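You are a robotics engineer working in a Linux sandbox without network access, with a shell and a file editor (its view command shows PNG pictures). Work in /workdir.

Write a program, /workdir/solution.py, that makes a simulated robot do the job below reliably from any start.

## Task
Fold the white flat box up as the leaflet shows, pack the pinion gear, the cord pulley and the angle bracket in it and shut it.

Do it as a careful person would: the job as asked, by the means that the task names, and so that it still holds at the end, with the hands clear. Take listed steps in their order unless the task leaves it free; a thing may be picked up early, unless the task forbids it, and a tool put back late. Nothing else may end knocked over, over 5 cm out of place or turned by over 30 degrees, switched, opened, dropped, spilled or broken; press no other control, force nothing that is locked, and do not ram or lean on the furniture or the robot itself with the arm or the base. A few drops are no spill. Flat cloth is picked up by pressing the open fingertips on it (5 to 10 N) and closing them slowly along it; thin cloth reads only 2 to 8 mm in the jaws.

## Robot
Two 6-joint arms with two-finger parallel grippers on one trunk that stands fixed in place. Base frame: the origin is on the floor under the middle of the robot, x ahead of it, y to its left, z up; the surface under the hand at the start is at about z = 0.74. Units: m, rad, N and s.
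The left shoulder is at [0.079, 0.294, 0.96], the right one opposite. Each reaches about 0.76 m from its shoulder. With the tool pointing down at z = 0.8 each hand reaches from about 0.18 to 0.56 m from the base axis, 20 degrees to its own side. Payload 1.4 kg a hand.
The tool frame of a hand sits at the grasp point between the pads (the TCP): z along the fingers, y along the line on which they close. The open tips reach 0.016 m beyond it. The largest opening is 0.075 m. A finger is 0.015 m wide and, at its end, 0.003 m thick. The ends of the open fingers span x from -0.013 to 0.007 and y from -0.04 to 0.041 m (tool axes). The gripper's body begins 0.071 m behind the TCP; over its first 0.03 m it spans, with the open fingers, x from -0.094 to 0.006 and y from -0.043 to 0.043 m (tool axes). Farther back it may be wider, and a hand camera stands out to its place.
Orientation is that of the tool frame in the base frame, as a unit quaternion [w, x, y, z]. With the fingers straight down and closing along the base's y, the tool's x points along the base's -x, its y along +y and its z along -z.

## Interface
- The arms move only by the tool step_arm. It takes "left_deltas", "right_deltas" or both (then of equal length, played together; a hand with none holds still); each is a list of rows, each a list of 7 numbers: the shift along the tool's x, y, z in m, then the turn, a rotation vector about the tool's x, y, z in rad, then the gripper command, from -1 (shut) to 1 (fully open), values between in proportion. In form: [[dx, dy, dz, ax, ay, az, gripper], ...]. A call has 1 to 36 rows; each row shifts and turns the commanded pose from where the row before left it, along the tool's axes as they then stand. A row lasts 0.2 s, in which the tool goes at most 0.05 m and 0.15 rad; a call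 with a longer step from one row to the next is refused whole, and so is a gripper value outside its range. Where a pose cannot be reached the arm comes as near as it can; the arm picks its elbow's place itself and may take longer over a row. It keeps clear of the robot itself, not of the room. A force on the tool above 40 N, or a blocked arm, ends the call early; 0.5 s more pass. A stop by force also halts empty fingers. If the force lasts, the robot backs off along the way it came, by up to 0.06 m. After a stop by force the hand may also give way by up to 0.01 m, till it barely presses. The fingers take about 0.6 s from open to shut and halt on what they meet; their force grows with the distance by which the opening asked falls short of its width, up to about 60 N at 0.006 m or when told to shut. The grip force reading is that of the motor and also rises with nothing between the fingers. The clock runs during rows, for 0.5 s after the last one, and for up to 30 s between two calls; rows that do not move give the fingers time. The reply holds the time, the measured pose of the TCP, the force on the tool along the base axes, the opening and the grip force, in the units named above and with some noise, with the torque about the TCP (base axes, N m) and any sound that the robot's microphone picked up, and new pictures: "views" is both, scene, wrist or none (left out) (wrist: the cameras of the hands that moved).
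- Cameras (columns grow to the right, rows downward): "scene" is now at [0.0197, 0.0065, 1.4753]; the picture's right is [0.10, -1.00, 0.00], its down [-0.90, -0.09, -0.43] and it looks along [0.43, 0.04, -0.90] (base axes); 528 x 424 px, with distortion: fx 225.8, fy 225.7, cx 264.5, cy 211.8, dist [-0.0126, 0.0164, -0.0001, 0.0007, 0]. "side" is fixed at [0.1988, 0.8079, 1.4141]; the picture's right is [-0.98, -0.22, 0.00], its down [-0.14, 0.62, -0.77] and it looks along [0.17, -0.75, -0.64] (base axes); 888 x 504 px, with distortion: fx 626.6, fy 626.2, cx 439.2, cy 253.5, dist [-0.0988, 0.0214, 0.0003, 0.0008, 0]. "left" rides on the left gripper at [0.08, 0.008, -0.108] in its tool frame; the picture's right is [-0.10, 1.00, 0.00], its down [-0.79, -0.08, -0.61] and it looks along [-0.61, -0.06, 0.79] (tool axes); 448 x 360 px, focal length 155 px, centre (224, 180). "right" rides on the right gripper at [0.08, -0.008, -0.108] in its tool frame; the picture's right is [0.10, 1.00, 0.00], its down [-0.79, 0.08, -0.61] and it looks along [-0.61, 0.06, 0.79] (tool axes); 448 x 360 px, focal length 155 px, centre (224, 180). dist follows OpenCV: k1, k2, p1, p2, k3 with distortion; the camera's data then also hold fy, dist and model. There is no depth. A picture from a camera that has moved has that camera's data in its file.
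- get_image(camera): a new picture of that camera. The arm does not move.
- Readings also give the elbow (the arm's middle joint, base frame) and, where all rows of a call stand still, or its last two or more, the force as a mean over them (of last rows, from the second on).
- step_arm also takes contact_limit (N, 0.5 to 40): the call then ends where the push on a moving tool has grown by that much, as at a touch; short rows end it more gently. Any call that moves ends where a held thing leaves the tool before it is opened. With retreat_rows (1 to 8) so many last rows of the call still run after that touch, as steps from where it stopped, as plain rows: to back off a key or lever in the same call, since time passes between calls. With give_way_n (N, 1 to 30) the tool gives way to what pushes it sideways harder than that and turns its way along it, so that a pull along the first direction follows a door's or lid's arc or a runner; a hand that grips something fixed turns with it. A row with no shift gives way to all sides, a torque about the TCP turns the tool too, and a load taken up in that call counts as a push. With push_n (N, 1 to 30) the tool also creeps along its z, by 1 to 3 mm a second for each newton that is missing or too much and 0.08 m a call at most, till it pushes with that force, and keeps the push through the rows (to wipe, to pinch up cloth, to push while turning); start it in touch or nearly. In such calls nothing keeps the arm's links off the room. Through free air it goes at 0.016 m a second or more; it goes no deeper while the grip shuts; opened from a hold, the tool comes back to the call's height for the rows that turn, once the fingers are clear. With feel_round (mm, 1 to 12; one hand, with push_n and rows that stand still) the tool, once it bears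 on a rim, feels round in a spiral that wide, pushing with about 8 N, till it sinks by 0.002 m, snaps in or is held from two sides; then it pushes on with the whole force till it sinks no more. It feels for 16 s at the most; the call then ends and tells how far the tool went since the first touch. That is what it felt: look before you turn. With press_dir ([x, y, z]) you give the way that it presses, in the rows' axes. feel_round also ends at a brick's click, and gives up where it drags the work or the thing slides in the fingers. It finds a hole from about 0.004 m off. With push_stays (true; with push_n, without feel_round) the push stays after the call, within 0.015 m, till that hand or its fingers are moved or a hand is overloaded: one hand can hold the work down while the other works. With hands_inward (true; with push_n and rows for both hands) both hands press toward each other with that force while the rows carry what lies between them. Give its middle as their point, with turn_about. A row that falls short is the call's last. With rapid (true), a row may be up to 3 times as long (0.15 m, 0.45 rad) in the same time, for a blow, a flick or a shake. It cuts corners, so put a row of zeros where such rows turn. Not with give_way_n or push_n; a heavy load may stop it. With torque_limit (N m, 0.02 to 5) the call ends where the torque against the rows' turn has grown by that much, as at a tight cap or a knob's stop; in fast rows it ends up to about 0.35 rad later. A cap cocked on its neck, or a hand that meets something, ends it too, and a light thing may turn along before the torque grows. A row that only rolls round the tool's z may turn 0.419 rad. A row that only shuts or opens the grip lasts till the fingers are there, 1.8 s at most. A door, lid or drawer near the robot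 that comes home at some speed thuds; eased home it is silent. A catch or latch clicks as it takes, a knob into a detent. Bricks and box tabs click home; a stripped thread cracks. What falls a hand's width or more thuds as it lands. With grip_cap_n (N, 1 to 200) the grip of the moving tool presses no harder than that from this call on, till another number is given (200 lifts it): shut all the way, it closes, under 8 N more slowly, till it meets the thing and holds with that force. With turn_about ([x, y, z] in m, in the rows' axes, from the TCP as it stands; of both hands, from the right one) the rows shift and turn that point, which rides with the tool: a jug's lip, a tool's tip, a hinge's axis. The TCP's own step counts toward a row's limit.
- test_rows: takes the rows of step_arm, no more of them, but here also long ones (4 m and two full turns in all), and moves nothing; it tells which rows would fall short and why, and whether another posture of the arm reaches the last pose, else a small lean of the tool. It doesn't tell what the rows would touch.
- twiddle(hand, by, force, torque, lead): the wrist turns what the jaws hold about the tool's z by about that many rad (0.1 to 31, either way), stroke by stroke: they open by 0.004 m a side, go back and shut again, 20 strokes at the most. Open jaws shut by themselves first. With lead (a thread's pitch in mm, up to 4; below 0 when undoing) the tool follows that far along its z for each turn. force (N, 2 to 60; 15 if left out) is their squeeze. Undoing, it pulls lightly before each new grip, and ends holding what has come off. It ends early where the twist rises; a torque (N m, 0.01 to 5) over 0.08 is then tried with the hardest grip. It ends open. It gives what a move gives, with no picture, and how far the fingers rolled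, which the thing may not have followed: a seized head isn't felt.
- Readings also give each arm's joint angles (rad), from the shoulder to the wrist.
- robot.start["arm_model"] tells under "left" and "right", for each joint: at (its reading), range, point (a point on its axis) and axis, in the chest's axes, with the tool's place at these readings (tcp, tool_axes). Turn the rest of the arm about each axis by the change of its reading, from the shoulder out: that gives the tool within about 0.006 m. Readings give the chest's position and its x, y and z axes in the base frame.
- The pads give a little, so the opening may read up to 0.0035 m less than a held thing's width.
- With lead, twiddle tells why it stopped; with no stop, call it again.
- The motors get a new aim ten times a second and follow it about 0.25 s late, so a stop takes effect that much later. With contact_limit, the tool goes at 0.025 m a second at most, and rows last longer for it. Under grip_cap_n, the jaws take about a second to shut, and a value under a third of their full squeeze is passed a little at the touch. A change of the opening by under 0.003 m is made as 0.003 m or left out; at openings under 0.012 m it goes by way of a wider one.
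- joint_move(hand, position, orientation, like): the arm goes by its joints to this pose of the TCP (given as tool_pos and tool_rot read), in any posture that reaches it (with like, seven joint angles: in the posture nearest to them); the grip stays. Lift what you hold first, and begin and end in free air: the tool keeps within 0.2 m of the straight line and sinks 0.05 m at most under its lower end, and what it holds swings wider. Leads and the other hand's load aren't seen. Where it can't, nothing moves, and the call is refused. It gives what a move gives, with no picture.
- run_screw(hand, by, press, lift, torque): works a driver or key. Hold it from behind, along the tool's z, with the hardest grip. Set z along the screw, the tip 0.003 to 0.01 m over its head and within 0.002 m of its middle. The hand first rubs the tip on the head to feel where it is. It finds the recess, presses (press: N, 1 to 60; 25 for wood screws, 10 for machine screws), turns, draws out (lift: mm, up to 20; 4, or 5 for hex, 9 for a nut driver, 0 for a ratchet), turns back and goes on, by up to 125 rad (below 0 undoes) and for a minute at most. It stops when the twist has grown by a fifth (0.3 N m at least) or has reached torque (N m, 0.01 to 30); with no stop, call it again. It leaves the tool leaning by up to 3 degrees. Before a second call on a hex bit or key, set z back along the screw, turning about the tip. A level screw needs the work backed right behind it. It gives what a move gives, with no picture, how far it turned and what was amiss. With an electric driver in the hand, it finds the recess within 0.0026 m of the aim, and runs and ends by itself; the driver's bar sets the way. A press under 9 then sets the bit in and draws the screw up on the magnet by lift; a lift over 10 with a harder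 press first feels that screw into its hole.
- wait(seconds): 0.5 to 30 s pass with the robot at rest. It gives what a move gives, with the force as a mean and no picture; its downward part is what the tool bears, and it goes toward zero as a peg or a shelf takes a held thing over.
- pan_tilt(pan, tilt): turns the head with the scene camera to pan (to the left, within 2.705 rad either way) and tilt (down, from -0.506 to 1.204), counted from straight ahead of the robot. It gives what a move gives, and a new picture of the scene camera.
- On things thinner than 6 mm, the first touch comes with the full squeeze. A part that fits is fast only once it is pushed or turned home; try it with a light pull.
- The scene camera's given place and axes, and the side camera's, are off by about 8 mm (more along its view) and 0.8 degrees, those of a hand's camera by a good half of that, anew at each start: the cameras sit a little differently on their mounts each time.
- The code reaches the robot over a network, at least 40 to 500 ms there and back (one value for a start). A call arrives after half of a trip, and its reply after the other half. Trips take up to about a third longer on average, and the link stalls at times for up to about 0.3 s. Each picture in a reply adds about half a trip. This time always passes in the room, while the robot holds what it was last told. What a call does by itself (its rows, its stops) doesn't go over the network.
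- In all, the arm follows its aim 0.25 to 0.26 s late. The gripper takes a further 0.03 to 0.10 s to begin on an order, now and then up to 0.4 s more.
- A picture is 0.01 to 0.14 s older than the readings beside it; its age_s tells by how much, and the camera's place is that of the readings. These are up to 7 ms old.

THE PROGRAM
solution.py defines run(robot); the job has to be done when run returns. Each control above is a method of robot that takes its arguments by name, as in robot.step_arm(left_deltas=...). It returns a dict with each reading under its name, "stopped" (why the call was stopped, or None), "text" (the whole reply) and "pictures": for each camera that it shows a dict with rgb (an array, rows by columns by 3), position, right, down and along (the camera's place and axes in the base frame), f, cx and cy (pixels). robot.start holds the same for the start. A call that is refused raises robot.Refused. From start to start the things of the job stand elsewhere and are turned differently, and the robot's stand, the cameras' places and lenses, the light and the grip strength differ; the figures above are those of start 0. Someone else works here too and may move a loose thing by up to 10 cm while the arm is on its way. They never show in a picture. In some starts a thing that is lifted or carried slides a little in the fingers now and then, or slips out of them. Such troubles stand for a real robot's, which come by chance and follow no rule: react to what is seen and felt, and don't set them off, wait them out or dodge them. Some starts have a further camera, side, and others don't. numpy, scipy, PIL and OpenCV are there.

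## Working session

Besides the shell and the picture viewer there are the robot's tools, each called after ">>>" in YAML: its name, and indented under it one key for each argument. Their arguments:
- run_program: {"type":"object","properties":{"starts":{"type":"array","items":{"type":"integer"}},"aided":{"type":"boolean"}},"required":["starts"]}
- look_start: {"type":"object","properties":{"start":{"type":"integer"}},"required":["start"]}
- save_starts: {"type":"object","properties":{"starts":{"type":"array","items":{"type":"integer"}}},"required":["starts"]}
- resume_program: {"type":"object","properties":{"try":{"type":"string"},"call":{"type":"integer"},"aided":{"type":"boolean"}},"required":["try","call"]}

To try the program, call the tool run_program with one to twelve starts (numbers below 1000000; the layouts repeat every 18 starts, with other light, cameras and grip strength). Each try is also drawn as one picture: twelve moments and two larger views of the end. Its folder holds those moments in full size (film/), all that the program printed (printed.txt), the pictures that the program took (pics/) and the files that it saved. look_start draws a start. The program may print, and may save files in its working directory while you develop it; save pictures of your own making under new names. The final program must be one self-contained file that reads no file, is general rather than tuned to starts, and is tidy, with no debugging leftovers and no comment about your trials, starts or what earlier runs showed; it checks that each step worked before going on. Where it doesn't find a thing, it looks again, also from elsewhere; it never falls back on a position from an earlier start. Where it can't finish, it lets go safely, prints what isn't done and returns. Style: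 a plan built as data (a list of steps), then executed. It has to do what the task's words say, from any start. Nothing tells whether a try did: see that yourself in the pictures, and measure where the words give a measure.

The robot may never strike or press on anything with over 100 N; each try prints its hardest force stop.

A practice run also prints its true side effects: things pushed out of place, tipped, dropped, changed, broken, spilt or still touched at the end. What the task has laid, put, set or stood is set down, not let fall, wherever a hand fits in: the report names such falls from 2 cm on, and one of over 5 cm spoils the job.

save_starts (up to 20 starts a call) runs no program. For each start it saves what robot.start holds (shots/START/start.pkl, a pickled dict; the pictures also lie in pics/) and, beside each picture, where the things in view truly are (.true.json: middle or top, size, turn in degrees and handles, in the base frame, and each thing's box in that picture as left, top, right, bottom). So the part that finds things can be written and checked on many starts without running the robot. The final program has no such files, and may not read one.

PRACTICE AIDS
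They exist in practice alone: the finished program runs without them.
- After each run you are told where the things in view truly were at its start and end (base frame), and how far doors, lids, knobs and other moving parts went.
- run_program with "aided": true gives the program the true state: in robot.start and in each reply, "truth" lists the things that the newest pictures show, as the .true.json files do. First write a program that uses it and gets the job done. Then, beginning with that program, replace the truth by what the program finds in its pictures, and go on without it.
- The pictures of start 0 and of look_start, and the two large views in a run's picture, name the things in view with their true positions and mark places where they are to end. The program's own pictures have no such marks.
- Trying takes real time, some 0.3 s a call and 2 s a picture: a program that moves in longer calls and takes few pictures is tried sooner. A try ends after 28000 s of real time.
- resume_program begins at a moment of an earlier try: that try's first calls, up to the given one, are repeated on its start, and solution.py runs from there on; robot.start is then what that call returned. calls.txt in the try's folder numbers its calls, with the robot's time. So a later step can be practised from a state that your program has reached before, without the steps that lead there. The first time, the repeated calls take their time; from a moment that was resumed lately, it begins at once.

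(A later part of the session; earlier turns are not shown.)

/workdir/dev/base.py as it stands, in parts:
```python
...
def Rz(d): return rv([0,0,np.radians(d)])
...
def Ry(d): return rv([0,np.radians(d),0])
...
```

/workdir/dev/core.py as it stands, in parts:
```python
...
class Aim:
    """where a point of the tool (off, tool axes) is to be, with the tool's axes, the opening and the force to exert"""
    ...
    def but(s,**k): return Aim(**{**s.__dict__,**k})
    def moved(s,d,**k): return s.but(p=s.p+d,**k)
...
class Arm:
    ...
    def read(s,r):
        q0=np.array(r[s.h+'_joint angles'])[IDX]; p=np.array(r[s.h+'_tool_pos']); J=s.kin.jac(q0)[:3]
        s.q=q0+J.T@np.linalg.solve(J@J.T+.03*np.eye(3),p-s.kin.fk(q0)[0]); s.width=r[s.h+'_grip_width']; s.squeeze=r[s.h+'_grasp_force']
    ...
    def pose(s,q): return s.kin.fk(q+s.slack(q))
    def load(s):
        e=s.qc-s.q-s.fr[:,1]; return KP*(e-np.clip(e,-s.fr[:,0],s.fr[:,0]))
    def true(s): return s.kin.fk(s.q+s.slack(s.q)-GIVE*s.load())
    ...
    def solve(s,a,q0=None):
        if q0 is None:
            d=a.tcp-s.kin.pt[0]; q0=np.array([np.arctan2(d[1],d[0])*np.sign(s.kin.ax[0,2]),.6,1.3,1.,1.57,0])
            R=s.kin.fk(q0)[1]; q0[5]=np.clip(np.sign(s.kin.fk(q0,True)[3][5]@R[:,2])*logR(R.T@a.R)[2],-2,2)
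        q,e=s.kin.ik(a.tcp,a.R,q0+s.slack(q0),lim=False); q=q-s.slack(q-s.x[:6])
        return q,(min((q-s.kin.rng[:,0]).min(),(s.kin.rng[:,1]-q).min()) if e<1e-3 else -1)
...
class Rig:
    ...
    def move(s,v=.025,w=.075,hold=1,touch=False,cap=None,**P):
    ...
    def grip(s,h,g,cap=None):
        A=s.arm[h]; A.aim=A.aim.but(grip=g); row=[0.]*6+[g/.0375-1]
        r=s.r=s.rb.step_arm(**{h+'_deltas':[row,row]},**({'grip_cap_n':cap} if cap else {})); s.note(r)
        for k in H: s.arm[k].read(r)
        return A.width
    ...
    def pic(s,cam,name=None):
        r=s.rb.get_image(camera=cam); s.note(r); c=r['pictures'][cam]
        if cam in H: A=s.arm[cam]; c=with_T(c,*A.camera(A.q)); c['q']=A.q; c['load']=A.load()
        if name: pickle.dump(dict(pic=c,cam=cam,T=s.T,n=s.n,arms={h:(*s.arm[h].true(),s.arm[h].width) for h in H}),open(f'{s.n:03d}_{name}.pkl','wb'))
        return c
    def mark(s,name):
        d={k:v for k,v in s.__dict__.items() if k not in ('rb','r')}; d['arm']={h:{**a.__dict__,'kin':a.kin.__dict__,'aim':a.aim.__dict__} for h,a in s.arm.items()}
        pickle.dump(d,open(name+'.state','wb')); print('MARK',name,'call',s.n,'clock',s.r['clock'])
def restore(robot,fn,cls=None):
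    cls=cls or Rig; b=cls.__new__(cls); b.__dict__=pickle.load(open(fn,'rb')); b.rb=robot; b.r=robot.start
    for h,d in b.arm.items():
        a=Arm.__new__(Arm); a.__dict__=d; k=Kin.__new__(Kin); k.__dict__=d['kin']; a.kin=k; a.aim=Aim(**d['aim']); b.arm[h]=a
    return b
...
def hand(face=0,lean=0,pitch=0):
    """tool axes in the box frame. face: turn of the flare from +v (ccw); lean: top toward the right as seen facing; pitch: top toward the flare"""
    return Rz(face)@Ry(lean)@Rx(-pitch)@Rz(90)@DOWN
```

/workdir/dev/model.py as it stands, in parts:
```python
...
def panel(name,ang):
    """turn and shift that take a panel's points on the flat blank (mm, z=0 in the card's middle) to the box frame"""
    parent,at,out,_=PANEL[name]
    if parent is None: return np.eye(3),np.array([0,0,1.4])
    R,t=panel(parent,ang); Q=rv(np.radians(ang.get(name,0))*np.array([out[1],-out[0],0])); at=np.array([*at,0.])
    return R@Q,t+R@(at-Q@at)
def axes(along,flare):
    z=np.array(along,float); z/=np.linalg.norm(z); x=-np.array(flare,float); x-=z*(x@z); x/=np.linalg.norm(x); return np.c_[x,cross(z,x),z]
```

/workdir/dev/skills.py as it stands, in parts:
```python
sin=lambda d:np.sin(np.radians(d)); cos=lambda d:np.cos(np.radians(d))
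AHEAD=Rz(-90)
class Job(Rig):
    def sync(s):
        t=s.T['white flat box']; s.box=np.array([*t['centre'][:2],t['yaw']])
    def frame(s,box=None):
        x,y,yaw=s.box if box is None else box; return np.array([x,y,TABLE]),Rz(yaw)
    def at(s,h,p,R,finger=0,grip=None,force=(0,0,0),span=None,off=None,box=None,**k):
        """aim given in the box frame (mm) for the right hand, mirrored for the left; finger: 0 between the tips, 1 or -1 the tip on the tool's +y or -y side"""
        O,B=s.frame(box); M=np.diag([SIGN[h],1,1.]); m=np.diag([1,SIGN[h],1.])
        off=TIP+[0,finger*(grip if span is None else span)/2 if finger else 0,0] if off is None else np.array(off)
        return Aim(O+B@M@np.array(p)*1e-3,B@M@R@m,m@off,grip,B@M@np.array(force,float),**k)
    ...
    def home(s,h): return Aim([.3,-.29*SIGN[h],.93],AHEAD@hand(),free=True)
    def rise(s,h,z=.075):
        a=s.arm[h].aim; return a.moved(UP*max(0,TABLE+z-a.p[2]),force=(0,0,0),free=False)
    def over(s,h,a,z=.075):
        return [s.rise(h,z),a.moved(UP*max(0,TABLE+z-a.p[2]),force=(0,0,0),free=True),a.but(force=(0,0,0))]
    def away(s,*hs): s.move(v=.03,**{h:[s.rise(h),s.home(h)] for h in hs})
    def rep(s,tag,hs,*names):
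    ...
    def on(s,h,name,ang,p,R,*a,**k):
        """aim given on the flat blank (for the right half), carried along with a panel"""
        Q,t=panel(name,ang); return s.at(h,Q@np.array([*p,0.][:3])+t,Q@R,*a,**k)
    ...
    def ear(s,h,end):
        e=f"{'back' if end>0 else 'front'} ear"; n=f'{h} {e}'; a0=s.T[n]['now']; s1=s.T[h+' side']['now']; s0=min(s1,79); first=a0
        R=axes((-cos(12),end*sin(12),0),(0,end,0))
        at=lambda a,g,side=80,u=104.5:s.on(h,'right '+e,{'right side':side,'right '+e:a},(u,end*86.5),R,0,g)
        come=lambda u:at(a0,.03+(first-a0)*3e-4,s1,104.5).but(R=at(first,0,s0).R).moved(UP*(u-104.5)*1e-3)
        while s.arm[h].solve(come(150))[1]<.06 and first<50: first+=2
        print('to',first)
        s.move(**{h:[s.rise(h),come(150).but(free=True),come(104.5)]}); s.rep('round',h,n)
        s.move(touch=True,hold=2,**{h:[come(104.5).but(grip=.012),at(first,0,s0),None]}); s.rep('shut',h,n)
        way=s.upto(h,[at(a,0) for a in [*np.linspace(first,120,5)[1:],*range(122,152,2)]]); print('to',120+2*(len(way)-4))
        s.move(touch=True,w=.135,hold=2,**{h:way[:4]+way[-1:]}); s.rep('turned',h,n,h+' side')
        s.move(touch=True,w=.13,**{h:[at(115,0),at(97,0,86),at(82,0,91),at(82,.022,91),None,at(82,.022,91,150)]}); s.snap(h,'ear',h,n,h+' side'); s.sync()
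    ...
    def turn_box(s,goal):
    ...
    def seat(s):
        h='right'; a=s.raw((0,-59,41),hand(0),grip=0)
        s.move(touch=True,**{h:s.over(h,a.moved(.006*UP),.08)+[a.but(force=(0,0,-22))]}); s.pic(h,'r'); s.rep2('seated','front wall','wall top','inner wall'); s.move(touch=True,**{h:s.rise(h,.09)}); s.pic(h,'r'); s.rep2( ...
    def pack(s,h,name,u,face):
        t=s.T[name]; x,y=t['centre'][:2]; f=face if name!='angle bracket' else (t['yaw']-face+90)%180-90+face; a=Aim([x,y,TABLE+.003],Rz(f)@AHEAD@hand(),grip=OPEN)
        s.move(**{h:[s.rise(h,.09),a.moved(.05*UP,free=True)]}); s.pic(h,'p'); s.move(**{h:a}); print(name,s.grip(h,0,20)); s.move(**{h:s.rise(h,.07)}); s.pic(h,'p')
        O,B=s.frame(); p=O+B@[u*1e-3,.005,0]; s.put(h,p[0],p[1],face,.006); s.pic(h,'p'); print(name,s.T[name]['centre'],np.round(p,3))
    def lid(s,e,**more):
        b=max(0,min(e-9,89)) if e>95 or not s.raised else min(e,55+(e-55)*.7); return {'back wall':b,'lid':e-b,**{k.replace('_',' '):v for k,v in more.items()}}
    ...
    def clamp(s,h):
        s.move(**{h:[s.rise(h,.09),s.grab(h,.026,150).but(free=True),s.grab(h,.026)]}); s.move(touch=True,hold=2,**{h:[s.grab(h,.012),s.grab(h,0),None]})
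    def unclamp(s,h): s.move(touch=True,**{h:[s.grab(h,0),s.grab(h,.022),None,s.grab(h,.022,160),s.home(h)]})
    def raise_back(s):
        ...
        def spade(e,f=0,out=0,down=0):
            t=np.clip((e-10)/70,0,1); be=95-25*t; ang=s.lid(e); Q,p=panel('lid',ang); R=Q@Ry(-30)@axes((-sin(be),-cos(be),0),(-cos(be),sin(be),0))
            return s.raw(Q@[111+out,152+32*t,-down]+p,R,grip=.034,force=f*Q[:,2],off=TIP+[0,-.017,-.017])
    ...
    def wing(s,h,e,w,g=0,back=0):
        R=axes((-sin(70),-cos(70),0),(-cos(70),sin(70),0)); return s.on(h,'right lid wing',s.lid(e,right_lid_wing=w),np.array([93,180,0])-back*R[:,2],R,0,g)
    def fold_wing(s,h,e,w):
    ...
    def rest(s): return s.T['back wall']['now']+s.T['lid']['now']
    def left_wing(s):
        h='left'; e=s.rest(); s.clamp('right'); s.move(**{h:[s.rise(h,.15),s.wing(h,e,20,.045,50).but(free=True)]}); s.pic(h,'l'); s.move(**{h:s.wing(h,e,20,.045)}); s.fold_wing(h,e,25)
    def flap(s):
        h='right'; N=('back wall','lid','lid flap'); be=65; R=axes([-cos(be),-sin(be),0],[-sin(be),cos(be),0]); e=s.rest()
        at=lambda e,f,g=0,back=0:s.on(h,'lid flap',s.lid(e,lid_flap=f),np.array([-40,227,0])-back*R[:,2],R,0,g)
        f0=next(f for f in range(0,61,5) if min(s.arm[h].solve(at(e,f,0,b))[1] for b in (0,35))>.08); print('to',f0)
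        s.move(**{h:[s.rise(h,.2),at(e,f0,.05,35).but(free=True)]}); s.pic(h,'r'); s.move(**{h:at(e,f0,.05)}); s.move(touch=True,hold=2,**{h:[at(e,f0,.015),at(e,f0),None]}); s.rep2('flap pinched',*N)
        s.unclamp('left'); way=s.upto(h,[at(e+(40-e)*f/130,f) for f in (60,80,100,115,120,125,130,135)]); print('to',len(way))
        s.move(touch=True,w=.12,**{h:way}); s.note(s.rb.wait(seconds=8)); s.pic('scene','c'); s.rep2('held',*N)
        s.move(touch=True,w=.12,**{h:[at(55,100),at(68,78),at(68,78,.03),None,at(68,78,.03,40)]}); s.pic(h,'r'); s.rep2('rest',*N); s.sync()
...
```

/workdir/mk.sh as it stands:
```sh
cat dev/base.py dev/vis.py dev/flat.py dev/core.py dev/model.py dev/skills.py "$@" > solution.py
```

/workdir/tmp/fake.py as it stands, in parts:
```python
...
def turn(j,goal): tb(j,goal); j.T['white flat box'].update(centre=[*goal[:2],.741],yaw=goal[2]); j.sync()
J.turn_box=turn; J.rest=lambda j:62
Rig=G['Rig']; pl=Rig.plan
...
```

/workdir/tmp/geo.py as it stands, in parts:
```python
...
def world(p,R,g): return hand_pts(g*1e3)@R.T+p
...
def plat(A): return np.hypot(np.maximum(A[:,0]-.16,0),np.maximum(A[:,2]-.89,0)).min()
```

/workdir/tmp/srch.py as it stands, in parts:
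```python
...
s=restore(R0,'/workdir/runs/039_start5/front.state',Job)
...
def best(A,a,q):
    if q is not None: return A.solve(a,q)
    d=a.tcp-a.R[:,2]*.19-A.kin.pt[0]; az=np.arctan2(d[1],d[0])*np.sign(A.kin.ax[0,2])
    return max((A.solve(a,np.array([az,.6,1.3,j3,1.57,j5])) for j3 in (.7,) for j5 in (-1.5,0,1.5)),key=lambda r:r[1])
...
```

```bash
cd /workdir; cat > tmp/s2.py <<'E'
exec(open('/workdir/tmp/srch.py').read())
import json,glob
for st in range(18):
    T={t['name']:t for p in glob.glob(f'/workdir/shots/{st}/pics/*.true.json') for t in json.load(open(p))['things']}
    b=T['white flat box']; B=Rz(b['yaw'])
    print(st,np.round(b['centre'][:2],3),b['yaw'],*[f"{n.split()[1]} {np.round(T[n]['centre'][:2],3)} y{T[n]['yaw']:.0f} box{np.round((B.T@(np.array(T[n]['centre'])-b['centre']))[:2]*1e3)}" for n in ('pinion gear','cord pulley','angle bracket') if n in T], [k for k in T if not k.startswith('white') and k not in ('pinion gear','cord pulley','angle bracket')])
A=s.arm['right']
for f in range(-180,180,30):
    r=[]
    for pi,le in ((0,0),(15,0),(30,0),(-15,0),(-30,0),(0,12),(0,-12)):
        a=Aim([.202,-.224,.743],Rz(f)@AHEAD@hand(0,le,pi),grip=OPEN); q,m=A.solve(a); P=geo.world(*A.pose(q),.075); r.append('%5.2f/%3d'%(m,geo.plat(P)*1e3))
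    print(f,*r)
E
python3 tmp/s2.py
```

```text
0 [0.394 0.121] -105.0 gear [0.246 0.295] y155 box[-130. -188.] pulley [ 0.327 -0.13 ] y113 box[260.   0.] bracket [ 0.496 -0.062] y154 box[150. 146.] []
1 [0.288 0.094] -93.0 gear [0.313 0.309] y-137 box[-216.   14.] pulley [ 0.418 -0.144] y-120 box[231. 142.] bracket [ 0.197 -0.146] y46 box[244. -78.] []
2 [0.371 0.045] -41.0 gear [0.508 0.324] y176 box[-80. 300.] pulley [ 0.529 -0.224] y-82 box[296. -99.] bracket [ 0.493 -0.14 ] y-15 box[213. -60.] []
3 [ 0.267 -0.029] -87.0 gear [0.227 0.149] y125 box[-180.  -31.] pulley [ 0.456 -0.229] y32 box[210. 178.] bracket [ 0.215 -0.227] y-165 box[195. -62.] []
4 [0.367 0.046] -106.0 gear [0.262 0.26 ] y154 box[-177. -160.] pulley [ 0.373 -0.184] y93 box[219.  69.] bracket [ 0.271 -0.148] y12 box[213. -39.] []
5 [ 0.326 -0.022] -68.0 gear [0.318 0.199] y121 box[-208.   75.] pulley [ 0.202 -0.224] y76 box[ 141. -191.] bracket [ 0.3   -0.235] y76 box[ 188. -104.] []
6 [0.321 0.126] -94.0 gear [0.254 0.312] y0 box[-181.  -80.] pulley [ 0.334 -0.133] y-103 box[257.  31.] bracket [ 0.203 -0.077] y-107 box[ 211. -104.] []
7 [ 0.405 -0.035] -72.0 gear [0.261 0.198] y120 box[-266.  -65.] pulley [ 0.422 -0.251] y-30 box[211. -51.] bracket [ 0.298 -0.209] y-119 box[ 132. -156.] []
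8 [ 0.438 -0.009] -114.0 gear [0.284 0.156] y-149 box[ -88. -208.] pulley [ 0.433 -0.247] y110 box[219.  92.] bracket [ 0.324 -0.347] y-70 box[355.  33.] []
9 [ 0.38  -0.029] -101.0 gear [0.405 0.187] y-20 box[-217.  -17.] pulley [ 0.406 -0.218] y-96 box[181.  62.] bracket [ 0.34  -0.349] y-107 box[322.  22.] []
10 [ 0.445 -0.141] -3.0 gear [0.307 0.138] y80 box[-152.  271.] pulley [ 0.305 -0.295] y50 box[-132. -161.] bracket [ 0.47  -0.345] y-133 box[  36. -202.] []
11 [0.366 0.115] -93.0 gear [0.287 0.308] y-7 box[-189.  -89.] pulley [ 0.269 -0.054] y-51 box[174. -88.] bracket [ 0.289 -0.119] y85 box[238. -65.] []
12 [ 0.276 -0.071] -94.0 gear [0.463 0.113] y81 box[-197.  174.] pulley [ 0.382 -0.277] y-163 box[198. 120.] bracket [ 0.238 -0.252] y166 box[183. -25.] []
13 [0.365 0.139] -126.0 gear [0.446 0.39 ] y56 box[-251.  -82.] pulley [ 0.454 -0.157] y-17 box[187. 246.] bracket [ 0.274 -0.168] y-115 box[302. 107.] []
14 [ 0.344 -0.122] -90.0 gear [0.342 0.173] y-16 box[-295.   -2.] pulley [ 0.236 -0.298] y-31 box[ 176. -108.] bracket [ 0.431 -0.3  ] y9 box[178.  87.] []
15 [ 0.294 -0.026] -86.0 gear [0.369 0.164] y-37 box[-184.   88.] pulley [ 0.476 -0.221] y-119 box[207. 168.] bracket [ 0.303 -0.24 ] y-3 box[214.  -6.] []
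16 [0.347 0.117] -76.0 gear [0.355 0.315] y-12 box[-190.   56.] pulley [ 0.304 -0.167] y-79 box[ 265. -110.] bracket [ 0.405 -0.086] y-114 box[211.   7.] []
17 [ 0.382 -0.129] -85.0 gear [0.359 0.118] y151 box[-248.   -1.] pulley [ 0.586 -0.293] y-74 box[181. 189.] bracket [ 0.459 -0.314] y-173 box[191.  61.] []
-180 -0.43/  0 -0.14/  0 -0.18/  0 -0.63/  0 -0.76/  0 -0.22/  0 -0.71/  0
-150 -1.03/  0 -1.00/  0 -0.93/  0 -1.04/  0 -1.05/  0 -1.35/  0 -0.71/  0
-120 -0.33/  0 -0.09/  0 -0.13/  0 -0.55/  0 -0.70/  0 -0.60/  0 -0.14/  0
-90  0.15/  0  0.13/  0  0.21/  0 -0.04/  0 -0.31/  0 -0.05/  0  0.32/  2
-60  0.24/  0  0.34/  0  0.50/  5  0.22/  0  0.16/  0  0.04/  0  0.44/  0
-30  0.32/  0  0.51/  0  0.72/ 11  0.17/  0  0.09/  0  0.17/  0  0.48/  0
0  0.37/  0  0.62/  0  0.77/ 17  0.13/  0 -0.08/  0  0.31/  0  0.47/  0
30  0.39/  0  0.65/  0  0.73/ 11  0.12/  0 -0.14/  0  0.41/  0  0.40/  0
60  0.36/  0  0.61/  0  0.78/  5  0.14/  0 -0.06/  0  0.47/  0  0.29/  0
90  0.31/  0  0.49/  0  0.70/  0  0.17/  0  0.11/  0  0.48/  2  0.16/  0
120  0.23/  0  0.31/  0  0.46/  0  0.22/  0  0.08/  0  0.43/  0  0.02/  0
150  0.14/  0  0.10/  0  0.17/  0 -0.12/  0 -0.38/  0  0.26/  0 -0.05/  0
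```

```bash
cd /workdir; python3 - <<'E'
import re
f='dev/skills.py'; t=open(f).read()
t=t.replace("be=95-25*t; ang=s.lid(e); Q,p=panel('lid',ang); R=Q@Ry(-30)@axes","be=95-33*t; ang=s.lid(e); Q,p=panel('lid',ang); R=Q@Ry(-30+15*t)@axes")
t=t.replace("R=axes((-sin(70),-cos(70),0),(-cos(70),sin(70),0)); return s.on(h,'right lid wing'","R=axes((-sin(62),-cos(62),0),(-cos(62),sin(62),0)); return s.on(h,'right lid wing'")
a=t.index("    def pack(s"); b=t.index("    def lid(s")
t=t[:a]+'''    def shift(s,h,name,f,pitch,p,face,z):
        t=s.T[name]; x,y=t['centre'][:2]; f=f if name!='angle bracket' else (t['yaw']-f+90)%180-90+f; pose=lambda x,y,z,f:Aim([x,y,TABLE+z],Rz(f)@AHEAD@hand(0,0,pitch),grip=OPEN)
        a=pose(x,y,.003,f).moved(-Rz(f)@[.008*np.tan(np.radians(pitch)),0,0])
        s.move(**{h:[s.rise(h,.09),a.moved(.05*UP,free=True)]}); s.pic(h,'p'); s.move(**{h:a}); print(name,s.grip(h,0,20)); s.move(**{h:s.rise(h,.07)}); s.pic(h,'p')
        a=pose(*p[:2],z,face).but(grip=0); g=s.arm[h].width+.012
        s.move(touch=True,**{h:s.over(h,a.moved(.01*UP))+[a.but(force=(0,0,-3))]}); s.move(touch=True,cap=200,**{h:[a.but(grip=g),None,a.moved(.075*UP,grip=g)]})
        s.pic(h,'p'); print(name,s.T[name]['centre'],np.round(p,3))
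    def pack(s,h,name,u,face):
        O,B=s.frame(); s.shift(h,name,face/2,0,O+B@[u*1e-3,.008,0],face,.006)
'''+t[b:]
open(f,'w').write(t)
E
cat > tmp/e2.py <<'E'
def run(robot):
    s=restore(robot,'/workdir/runs/039_start5/front.state',Job); s.sync(); s.seat(); s.turn_box(FACING)
    s.pack('right','angle bracket',48,90); s.shift('right','cord pulley',0,34,(.33,-.3),0,.003); s.pack('right','cord pulley',0,90); s.away('right'); s.pack('left','pinion gear',-48,-90); s.pic('scene','c'); s.sync(); s.mark('packed')
    s.raise_back(); s.mark('wing'); s.flap(); s.mark('flap'); s.left_wing(); s.mark('wings')
E
sh mk.sh tmp/e2.py; sed -i "s/^J.turn_box=turn;/sh=J.shift\ndef shift(j,h,n,f,pi,p,*a): sh(j,h,n,f,pi,p,*a); j.T[n]['centre']=[*p[:2],.75]\nJ.shift=shift\nJ.turn_box=turn;/" tmp/fake.py; python3 tmp/fake.py 5 2>&1 | tail -22
```

```text
tight at call 175 hands/platform/table/commanded [210.  33.  54. 210.] shift 490
tight at call 177 hands/platform/table/commanded [441.  22.   4. 441.] shift 490
tight at call 179 hands/platform/table/commanded [437.  33.  27. 437.] shift 490
tight at call 181 hands/platform/table/commanded [436.  33.   4. 436.] shift 492
tight at call 182 hands/platform/table/commanded [508. 141.   4. 508.] shift 492
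tight at call 208 hands/platform/table/commanded [199.  35.  15. 199.] raise_back 510
tight at call 216 hands/platform/table/commanded [42. 52. 52. 42.] fold_wing 519
to 35
tight at call 223 hands/platform/table/commanded [27. 53. 53. 27.] unclamp 502
to 8
tight at call 235 hands/platform/table/commanded [42. 53. 53. 42.] fold_wing 519
fake ok 140 s
```

```bash
cd /workdir; python3 - <<'E'
f='dev/skills.py'; t=open(f).read()
t=t.replace("""        s.move(**{h:[s.rise(h,.2),at(e,f0,.05,35).but(free=True)]}); s.pic(h,'r')""","""        s.unclamp('left'); s.weigh('left'); s.move(**{h:[s.rise(h,.2),at(e,f0,.05,35).but(free=True)]}); s.pic(h,'r')""")
t=t.replace("        s.unclamp('left'); way=s.upto","        way=s.upto")
t=t.replace("    def flap(s):","""    def weigh(s,h):
        a=s.at(h,(68,-58,41),hand(0,42),grip=0); s.move(touch=True,**{h:s.over(h,a.moved(.006*UP),.08)+[a.but(force=(0,0,-13))]})
    def flap(s):""")
t=t.replace("h='left'; e=s.rest(); s.clamp('right');","h='left'; s.away(*H); e=s.rest(); s.clamp('right');")
t=t.replace("def away(s,*hs): s.move(v=.03,**{h:[s.rise(h),s.home(h)] for h in hs})","def away(s,*hs): s.move(v=.03,**{h:[s.rise(h),s.home(h)] for h in hs})")
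open(f,'w').write(t)
E
sed -i 's/0,34,/0,31,/' tmp/e2.py; sh mk.sh tmp/e2.py;  python3 tmp/fake.py 5 2>&1 | tail -22
```

```text
tight at call 175 hands/platform/table/commanded [210.  33.  60. 210.] shift 490
tight at call 177 hands/platform/table/commanded [440.  15.  10. 440.] shift 490
tight at call 179 hands/platform/table/commanded [436.  31.  32. 436.] shift 490
tight at call 181 hands/platform/table/commanded [435.  33.  10. 435.] shift 492
tight at call 182 hands/platform/table/commanded [507. 141.  10. 507.] shift 492
tight at call 208 hands/platform/table/commanded [199.  35.  15. 199.] raise_back 510
tight at call 216 hands/platform/table/commanded [42. 52. 52. 42.] fold_wing 519
to 35
to 8
tight at call 225 hands/platform/table/commanded [ 7. 43. 57.  7.] flap 532
tight at call 228 hands/platform/table/commanded [ 4. 43. 57.  4.] flap 533
tight at call 230 hands/platform/table/commanded [24. 44. 68. 24.] away 319
tight at call 237 hands/platform/table/commanded [42. 53. 53. 42.] fold_wing 519
fake ok 147 s
```

```bash
cd /workdir; cat > tmp/s3.py <<'E'
exec(open('/workdir/tmp/srch.py').read())
s.box=np.array(FACING); s.raised=True; L=s.arm['left']; A=s.arm['right']
for hold in ((68,42),(75,55)):
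  a=s.at('left',(hold[0],-58,41),hand(0,hold[1]),grip=0); q,m=best(L,a,None); W=geo.world(*L.pose(q),0); print(hold,m,geo.plat(W))
  for be in (50,65,80):
    for u in (-40,0,35):
        R=axes([-cos(be),-sin(be),0],[-sin(be),cos(be),0]); q=None; st=[]
        for e,f in ((62,0),(62,15),(62,30),(55,60),(48,90),(42,115),(38,125),(35,135)):
            a=s.on('right','lid flap',s.lid(e,lid_flap=f),(u,227),R,0,0); q,m=best(A,a,q); P=geo.world(*A.pose(q),0); st.append('%5.2f/%3d/%3d'%(m,geo.gap(P,W)*1e3,geo.plat(P)*1e3))
            if m<0:q=None
        print(be,'%3d'%u,*st)
E
python3 tmp/s3.py
```

```text
(68, 42) 0.7858736779343132 0.04390296239478522
50 -40 -1.00/ 90/276 -1.00/103/299  0.75/109/293  1.06/ 88/262  0.91/ 52/195  0.51/ 33/146  0.33/ 37/147  0.15/ 41/149
50   0 -1.00/122/283 -1.00/133/312  0.76/132/293  1.00/113/262  0.87/ 80/195  0.44/ 69/146  0.26/ 72/147  0.07/ 75/149
50  35 -1.00/151/289  0.18/160/315  0.75/157/293  0.94/137/262  0.82/110/195  0.39/102/146  0.21/104/147  0.01/106/149
65 -40 -1.00/ 92/247 -1.00/ 92/271  0.20/104/295  1.10/ 73/262  0.97/ 24/191  0.68/ 10/133  0.48/ 12/132  0.27/ 15/133
65   0 -1.00/118/257 -1.00/122/284  0.42/122/295  1.04/ 92/262  0.92/ 54/191  0.59/ 45/133  0.39/ 47/132  0.17/ 51/133
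65  35 -1.00/142/265 -1.00/147/293  0.48/142/295  0.98/115/262  0.88/ 85/191  0.53/ 79/133  0.32/ 80/132  0.09/ 83/133
80 -40 -1.00/ 71/223 -1.00/ 67/247 -1.00/ 67/263  0.76/ 56/263  1.06/  9/191  0.86/  2/133  0.70/  2/132  0.45/  4/134
80   0 -1.00/ 97/235 -1.00/ 92/261 -1.00/ 93/280  0.87/ 67/263  1.01/ 29/191  0.82/ 20/133  0.59/ 20/132  0.34/ 25/134
80  35 -1.00/119/244 -1.00/116/272  0.01/120/297 -0.90/ 90/263  0.97/ 55/191  0.73/ 53/133  0.50/ 54/132  0.25/ 56/134
(75, 55) 0.6019150036477777 0.04390870437341013
50 -40 -1.00/115/276 -1.00/121/299  0.75/125/293  1.06/113/262  0.91/ 75/195  0.51/ 57/146  0.33/ 55/147  0.15/ 57/149
50   0 -1.00/147/283 -1.00/154/312  0.76/153/293  1.00/137/262  0.87/107/195  0.44/ 94/146  0.26/ 91/147  0.07/ 92/149
50  35 -1.00/176/289  0.18/183/315  0.75/181/293  0.94/163/262  0.82/138/195  0.39/126/146  0.21/124/147  0.01/124/149
65 -40 -1.00/118/247 -1.00/116/271  0.20/123/295  1.10/ 96/262  0.97/ 50/191  0.68/ 30/133  0.48/ 28/132  0.27/ 32/133
65   0 -1.00/144/257 -1.00/145/284  0.42/145/295  1.04/116/262  0.92/ 82/191  0.59/ 66/133  0.39/ 65/132  0.17/ 68/133
65  35 -1.00/168/265 -1.00/170/293  0.48/166/295  0.98/139/262  0.88/113/191  0.53/ 99/133  0.32/ 99/132  0.09/101/133
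80 -40 -1.00/ 98/223 -1.00/ 92/247 -1.00/ 91/263  0.76/ 74/263  1.06/ 28/191  0.86/  9/133  0.70/  5/132  0.45/ 12/134
80   0 -1.00/124/235 -1.00/117/261 -1.00/117/280  0.87/ 95/263  1.01/ 53/191  0.82/ 41/133  0.59/ 38/132  0.34/ 41/134
80  35 -1.00/147/244 -1.00/141/272  0.01/142/297 -0.90/115/263  0.97/ 84/191  0.73/ 74/133  0.50/ 73/132  0.25/ 75/134
```

```bash
cd /workdir; sed -i "s/a=s.at(h,(68,-58,41),hand(0,42),grip=0)/a=s.at(h,(72,-58,41),hand(0,52),grip=0)/; s/'lid flap'); be=65;/'lid flap'); be=60;/; s/np.array(\[-40,227,0\])/np.array([-10,227,0])/" dev/skills.py; sed -i 's/0,31,/0,33,/' tmp/e2.py; sh mk.sh tmp/e2.py;  python3 tmp/fake.py 5 2>&1 | tail -12
```

```text
tight at call 175 hands/platform/table/commanded [210.  33.  56. 210.] shift 490
tight at call 177 hands/platform/table/commanded [440.  20.   6. 440.] shift 490
tight at call 179 hands/platform/table/commanded [436.  33.  29. 436.] shift 490
tight at call 181 hands/platform/table/commanded [436.  33.   6. 436.] shift 492
tight at call 182 hands/platform/table/commanded [508. 141.   6. 508.] shift 492
tight at call 208 hands/platform/table/commanded [199.  35.  15. 199.] raise_back 510
tight at call 216 hands/platform/table/commanded [42. 52. 52. 42.] fold_wing 519
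to 25
to 7
tight at call 237 hands/platform/table/commanded [42. 53. 53. 42.] fold_wing 519
fake ok 147 s
```

>>> resume_program:
  try: "039_start5"
  call: 156
  aided: true

```text
start 5: the program crashed; ended at 434 s after 62 calls; force stops 0; side effects: flatbox left side is still touched; picture: runs/040_start5/film.png
truly, at the start (base frame, m): white flat box middle [0.326, -0.022, 0.741], turned -68.0 degrees; pinion gear middle [0.318, 0.199, 0.751], turned 121.0 degrees; white flat box inside top [0.327, -0.022, 0.743], turned -68.0 degrees; cord pulley middle [0.202, -0.224, 0.75], turned 76.0 degrees; angle bracket middle [0.3, -0.235, 0.751], turned 76.0 degrees; white flat box left side middle [0.286, 0.075, 0.741], turned to 0.0 degrees (shut 90.0, open 0.0); white flat box left back ear middle [0.361, 0.105, 0.741], turned to 0.0 degrees (shut 90.0, open 0.0); white flat box right front ear middle [0.289, -0.15, 0.741], turned to 0.0 degrees (shut 90.0, open 0.0); white flat box back wall middle [0.401, 0.008, 0.741], turned to -0.0 degrees (shut 90.0, open 0.0); white flat box left front ear middle [0.21, 0.044, 0.741], turned to 0.0 degrees (shut 90.0, open 0.0); white flat box left lid wing middle [0.438, 0.126, 0.741], turned to 0.0 degrees (shut 90.0, open 0.0); white flat box right side middle [0.365, -0.12, 0.741], turned to 0.0 degrees (shut 90.0, open 0.0); white flat box lid middle [0.472, 0.037, 0.741], turned to -0.0 degrees (shut 90.0, open 0.0); white flat box front wall middle [0.25, -0.053, 0.741], turned to -0.0 degrees (shut 90.0, open 0.0); white flat box wall top middle [0.23, -0.061, 0.741], turned to -0.0 degrees (shut 90.0, open 0.0); white flat box right back ear middle [0.44, -0.089, 0.741], turned to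 0.0 degrees (shut 90.0, open 0.0)
truly, at the end (base frame, m): white flat box middle [0.353, -0.004, 0.741], turned -88.0 degrees; pinion gear middle [0.356, 0.041, 0.754], turned 75.0 degrees; white flat box inside top [0.355, -0.004, 0.743], turned -88.0 degrees; cord pulley middle [0.355, -0.004, 0.753], turned 122.0 degrees; angle bracket middle [0.357, -0.051, 0.754], turned 90.0 degrees; white flat box left side middle [0.35, 0.082, 0.76], turned to 91.2 degrees (shut 90.0, open 0.0); white flat box left front ear middle [0.292, 0.058, 0.759], turned to 89.5 degrees (shut 90.0, open 0.0); white flat box left back ear middle [0.415, 0.064, 0.759], turned to 75.2 degrees (shut 90.0, open 0.0); white flat box wall top middle [0.293, -0.006, 0.779], turned to 88.1 degrees (shut 90.0, open 0.0); white flat box inner wall middle [0.297, -0.006, 0.761], turned to 90.8 degrees (shut 90.0, open 0.0); white flat box front wall middle [0.29, -0.006, 0.76], turned to 89.2 degrees (shut 90.0, open 0.0); white flat box back wall middle [0.434, -0.001, 0.742], turned to 0.4 degrees (shut 90.0, open 0.0); white flat box right back ear middle [0.42, -0.067, 0.759], turned to 73.9 degrees (shut 90.0, open 0.0); white flat box right side middle [0.356, -0.09, 0.76], turned to 90.8 degrees (shut 90.0, open 0.0); white flat box left lid wing middle [0.51, 0.097, 0.742], turned to 0.2 degrees (shut 90.0, open 0.0); white flat box right lid wing middle [0.516, -0.094, 0.742], turned to 0.0 degrees (shut 90.0, open 0.0)
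truly, parts that move: white flat box left side turns from 90 (shut) to 0 (open) degrees: 0 at the start, 0 to 91.2 on the way, 91.2 at the end; white flat box left back ear turns from 90 (shut) to 0 (open) degrees: 0 at the start, 0 to 75.3 on the way, 75.2 at the end; white flat box right front ear turns from 90 (shut) to 0 (open) degrees: 0 at the start, 0 to 99.3 on the way, 89.5 at the end; white flat box back wall turns from 90 (shut) to 0 (open) degrees: -0 at the start, -0.2 to 0.6 on the way, 0.4 at the end; white flat box left front ear turns from 90 (shut) to 0 (open) degrees: 0 at the start, 0 to 98.9 on the way, 89.5 at the end; white flat box left lid wing turns from 90 (shut) to 0 (open) degrees: 0 at the start, 0 to 0.2 on the way, 0.2 at the end; white flat box right side turns from 90 (shut) to 0 (open) degrees: 0 at the start, 0 to 90.8 on the way, 90.8 at the end; white flat box lid turns from 90 (shut) to 0 (open) degrees: -0 at the start, -0 to 0.1 on the way, -0 at the end
   !! 157 ['heard: click, click']
158 seated r[ -4 -60  40] F[  0   0 -23] w0.0 g42 fw=89 wt=88 iw=91 box[373  -8 742] -3 t0
160 free r[  1 -61  86] F[-1  1  5] w0.0 g42 fw=89 wt=88 iw=91 box[373  -8 742] -3 t0
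165 turned r[  7.6 -77.5  63.5] F[-2.4 -0.7  6.6] w25.2 g0 right side=91 box[357  -3 742] -89 t0
angle bracket 0.0274
angle bracket [0.361, -0.051, 0.754] [ 0.366 -0.051  0.74 ]
cord pulley 0.0367
cord pulley [0.339, -0.297, 0.75] [ 0.33 -0.3 ]
cord pulley 0.0367
cord pulley [0.359, -0.004, 0.753] [ 0.365 -0.003  0.74 ]
pinion gear 0.0392
pinion gear [0.361, 0.041, 0.754] [0.364 0.045 0.74 ]
MARK packed call 203 clock 403.3
207 tilted l[-91 -17  24] F[0 0 1] w2.2 g54 r[147 151  16] F[-1  0  0] w34.2 g0 bw=0 l=0 rlw=0 box[348  -3 742] -88 t0
210 level l[-90 -12  23] F[  0   1 -12] w2.2 g54 r[109 148  34] F[0 0 0] w34.2 g0 bw=0 l=-0 rlw=0 box[353  -4 741] -88 t0
212 up60 l[-90 -12  23] F[  0   1 -12] w2.2 g54 r[105 111  96] F[ 0  0 -1] w34.2 g0 bw=0 l=-0 rlw=0 box[353  -4 741] -88 t0
214 up108 l[-90 -12  23] F[  0   1 -13] w2.2 g54 r[108  20 107] F[-1  2  0] w34.2 g0 bw=0 l=-0? rlw=0 box[353  -4 741] -88 t0
MARK up call 214 clock 423.2
215 wing pinched l[-90 -12  23] F[  0   1 -13] w2.2 g54 r[ 91  40 115] F[-1  2 -1] w0.0 g41 bw=0 l=-0? rlw=0 box[353  -4 741] -88 t0
216 wing turned l[-90 -12  23] F[  0   1 -13] w2.2 g54 r[ 76  56 114] F[ 1 -2  2] w0.0 g42 bw=0 l=-0 rlw=0 box[353  -4 741] -88 t0
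218 wing rest l[-90 -12  23] F[  0   1 -13] w2.2 g54 r[103  75 148] F[-1  2 -4] w29.9 g0 bw=0 l=-0? rlw=0 box[353  -4 741] -88 t0
MARK wing call 218 clock 433.7
Traceback (most recent call last):
  File "solution.py", line 540, in run
    s.raise_back(); s.mark('wing'); s.flap(); s.mark('flap'); s.left_wing(); s.mark('wings')
                                    ~~~~~~^^
  File "solution.py", line 529, in flap
    f0=next(f for f in range(0,61,5) if min(s.arm[h].solve(at(e,f,0,b))[1] for b in (0,35))>.08); print('to',f0)
StopIteration
```

```bash
cd /workdir; ls runs/040_start5/; python3 dev/sheet.py 040 r 3 500 .2 205 215
```

```text
158_r.pkl
160_r.pkl
165_r.pkl
167_p.pkl
171_p.pkl
174_p.pkl
176_p.pkl
180_p.pkl
183_p.pkl
185_p.pkl
189_p.pkl
192_p.pkl
195_p.pkl
199_p.pkl
202_p.pkl
203_c.pkl
207_r.pkl
210_r.pkl
212_r.pkl
214_r.pkl
218_r.pkl
calls.txt
film
film.png
packed.state
pics
printed.txt
solution.py
up.state
wing.state
```

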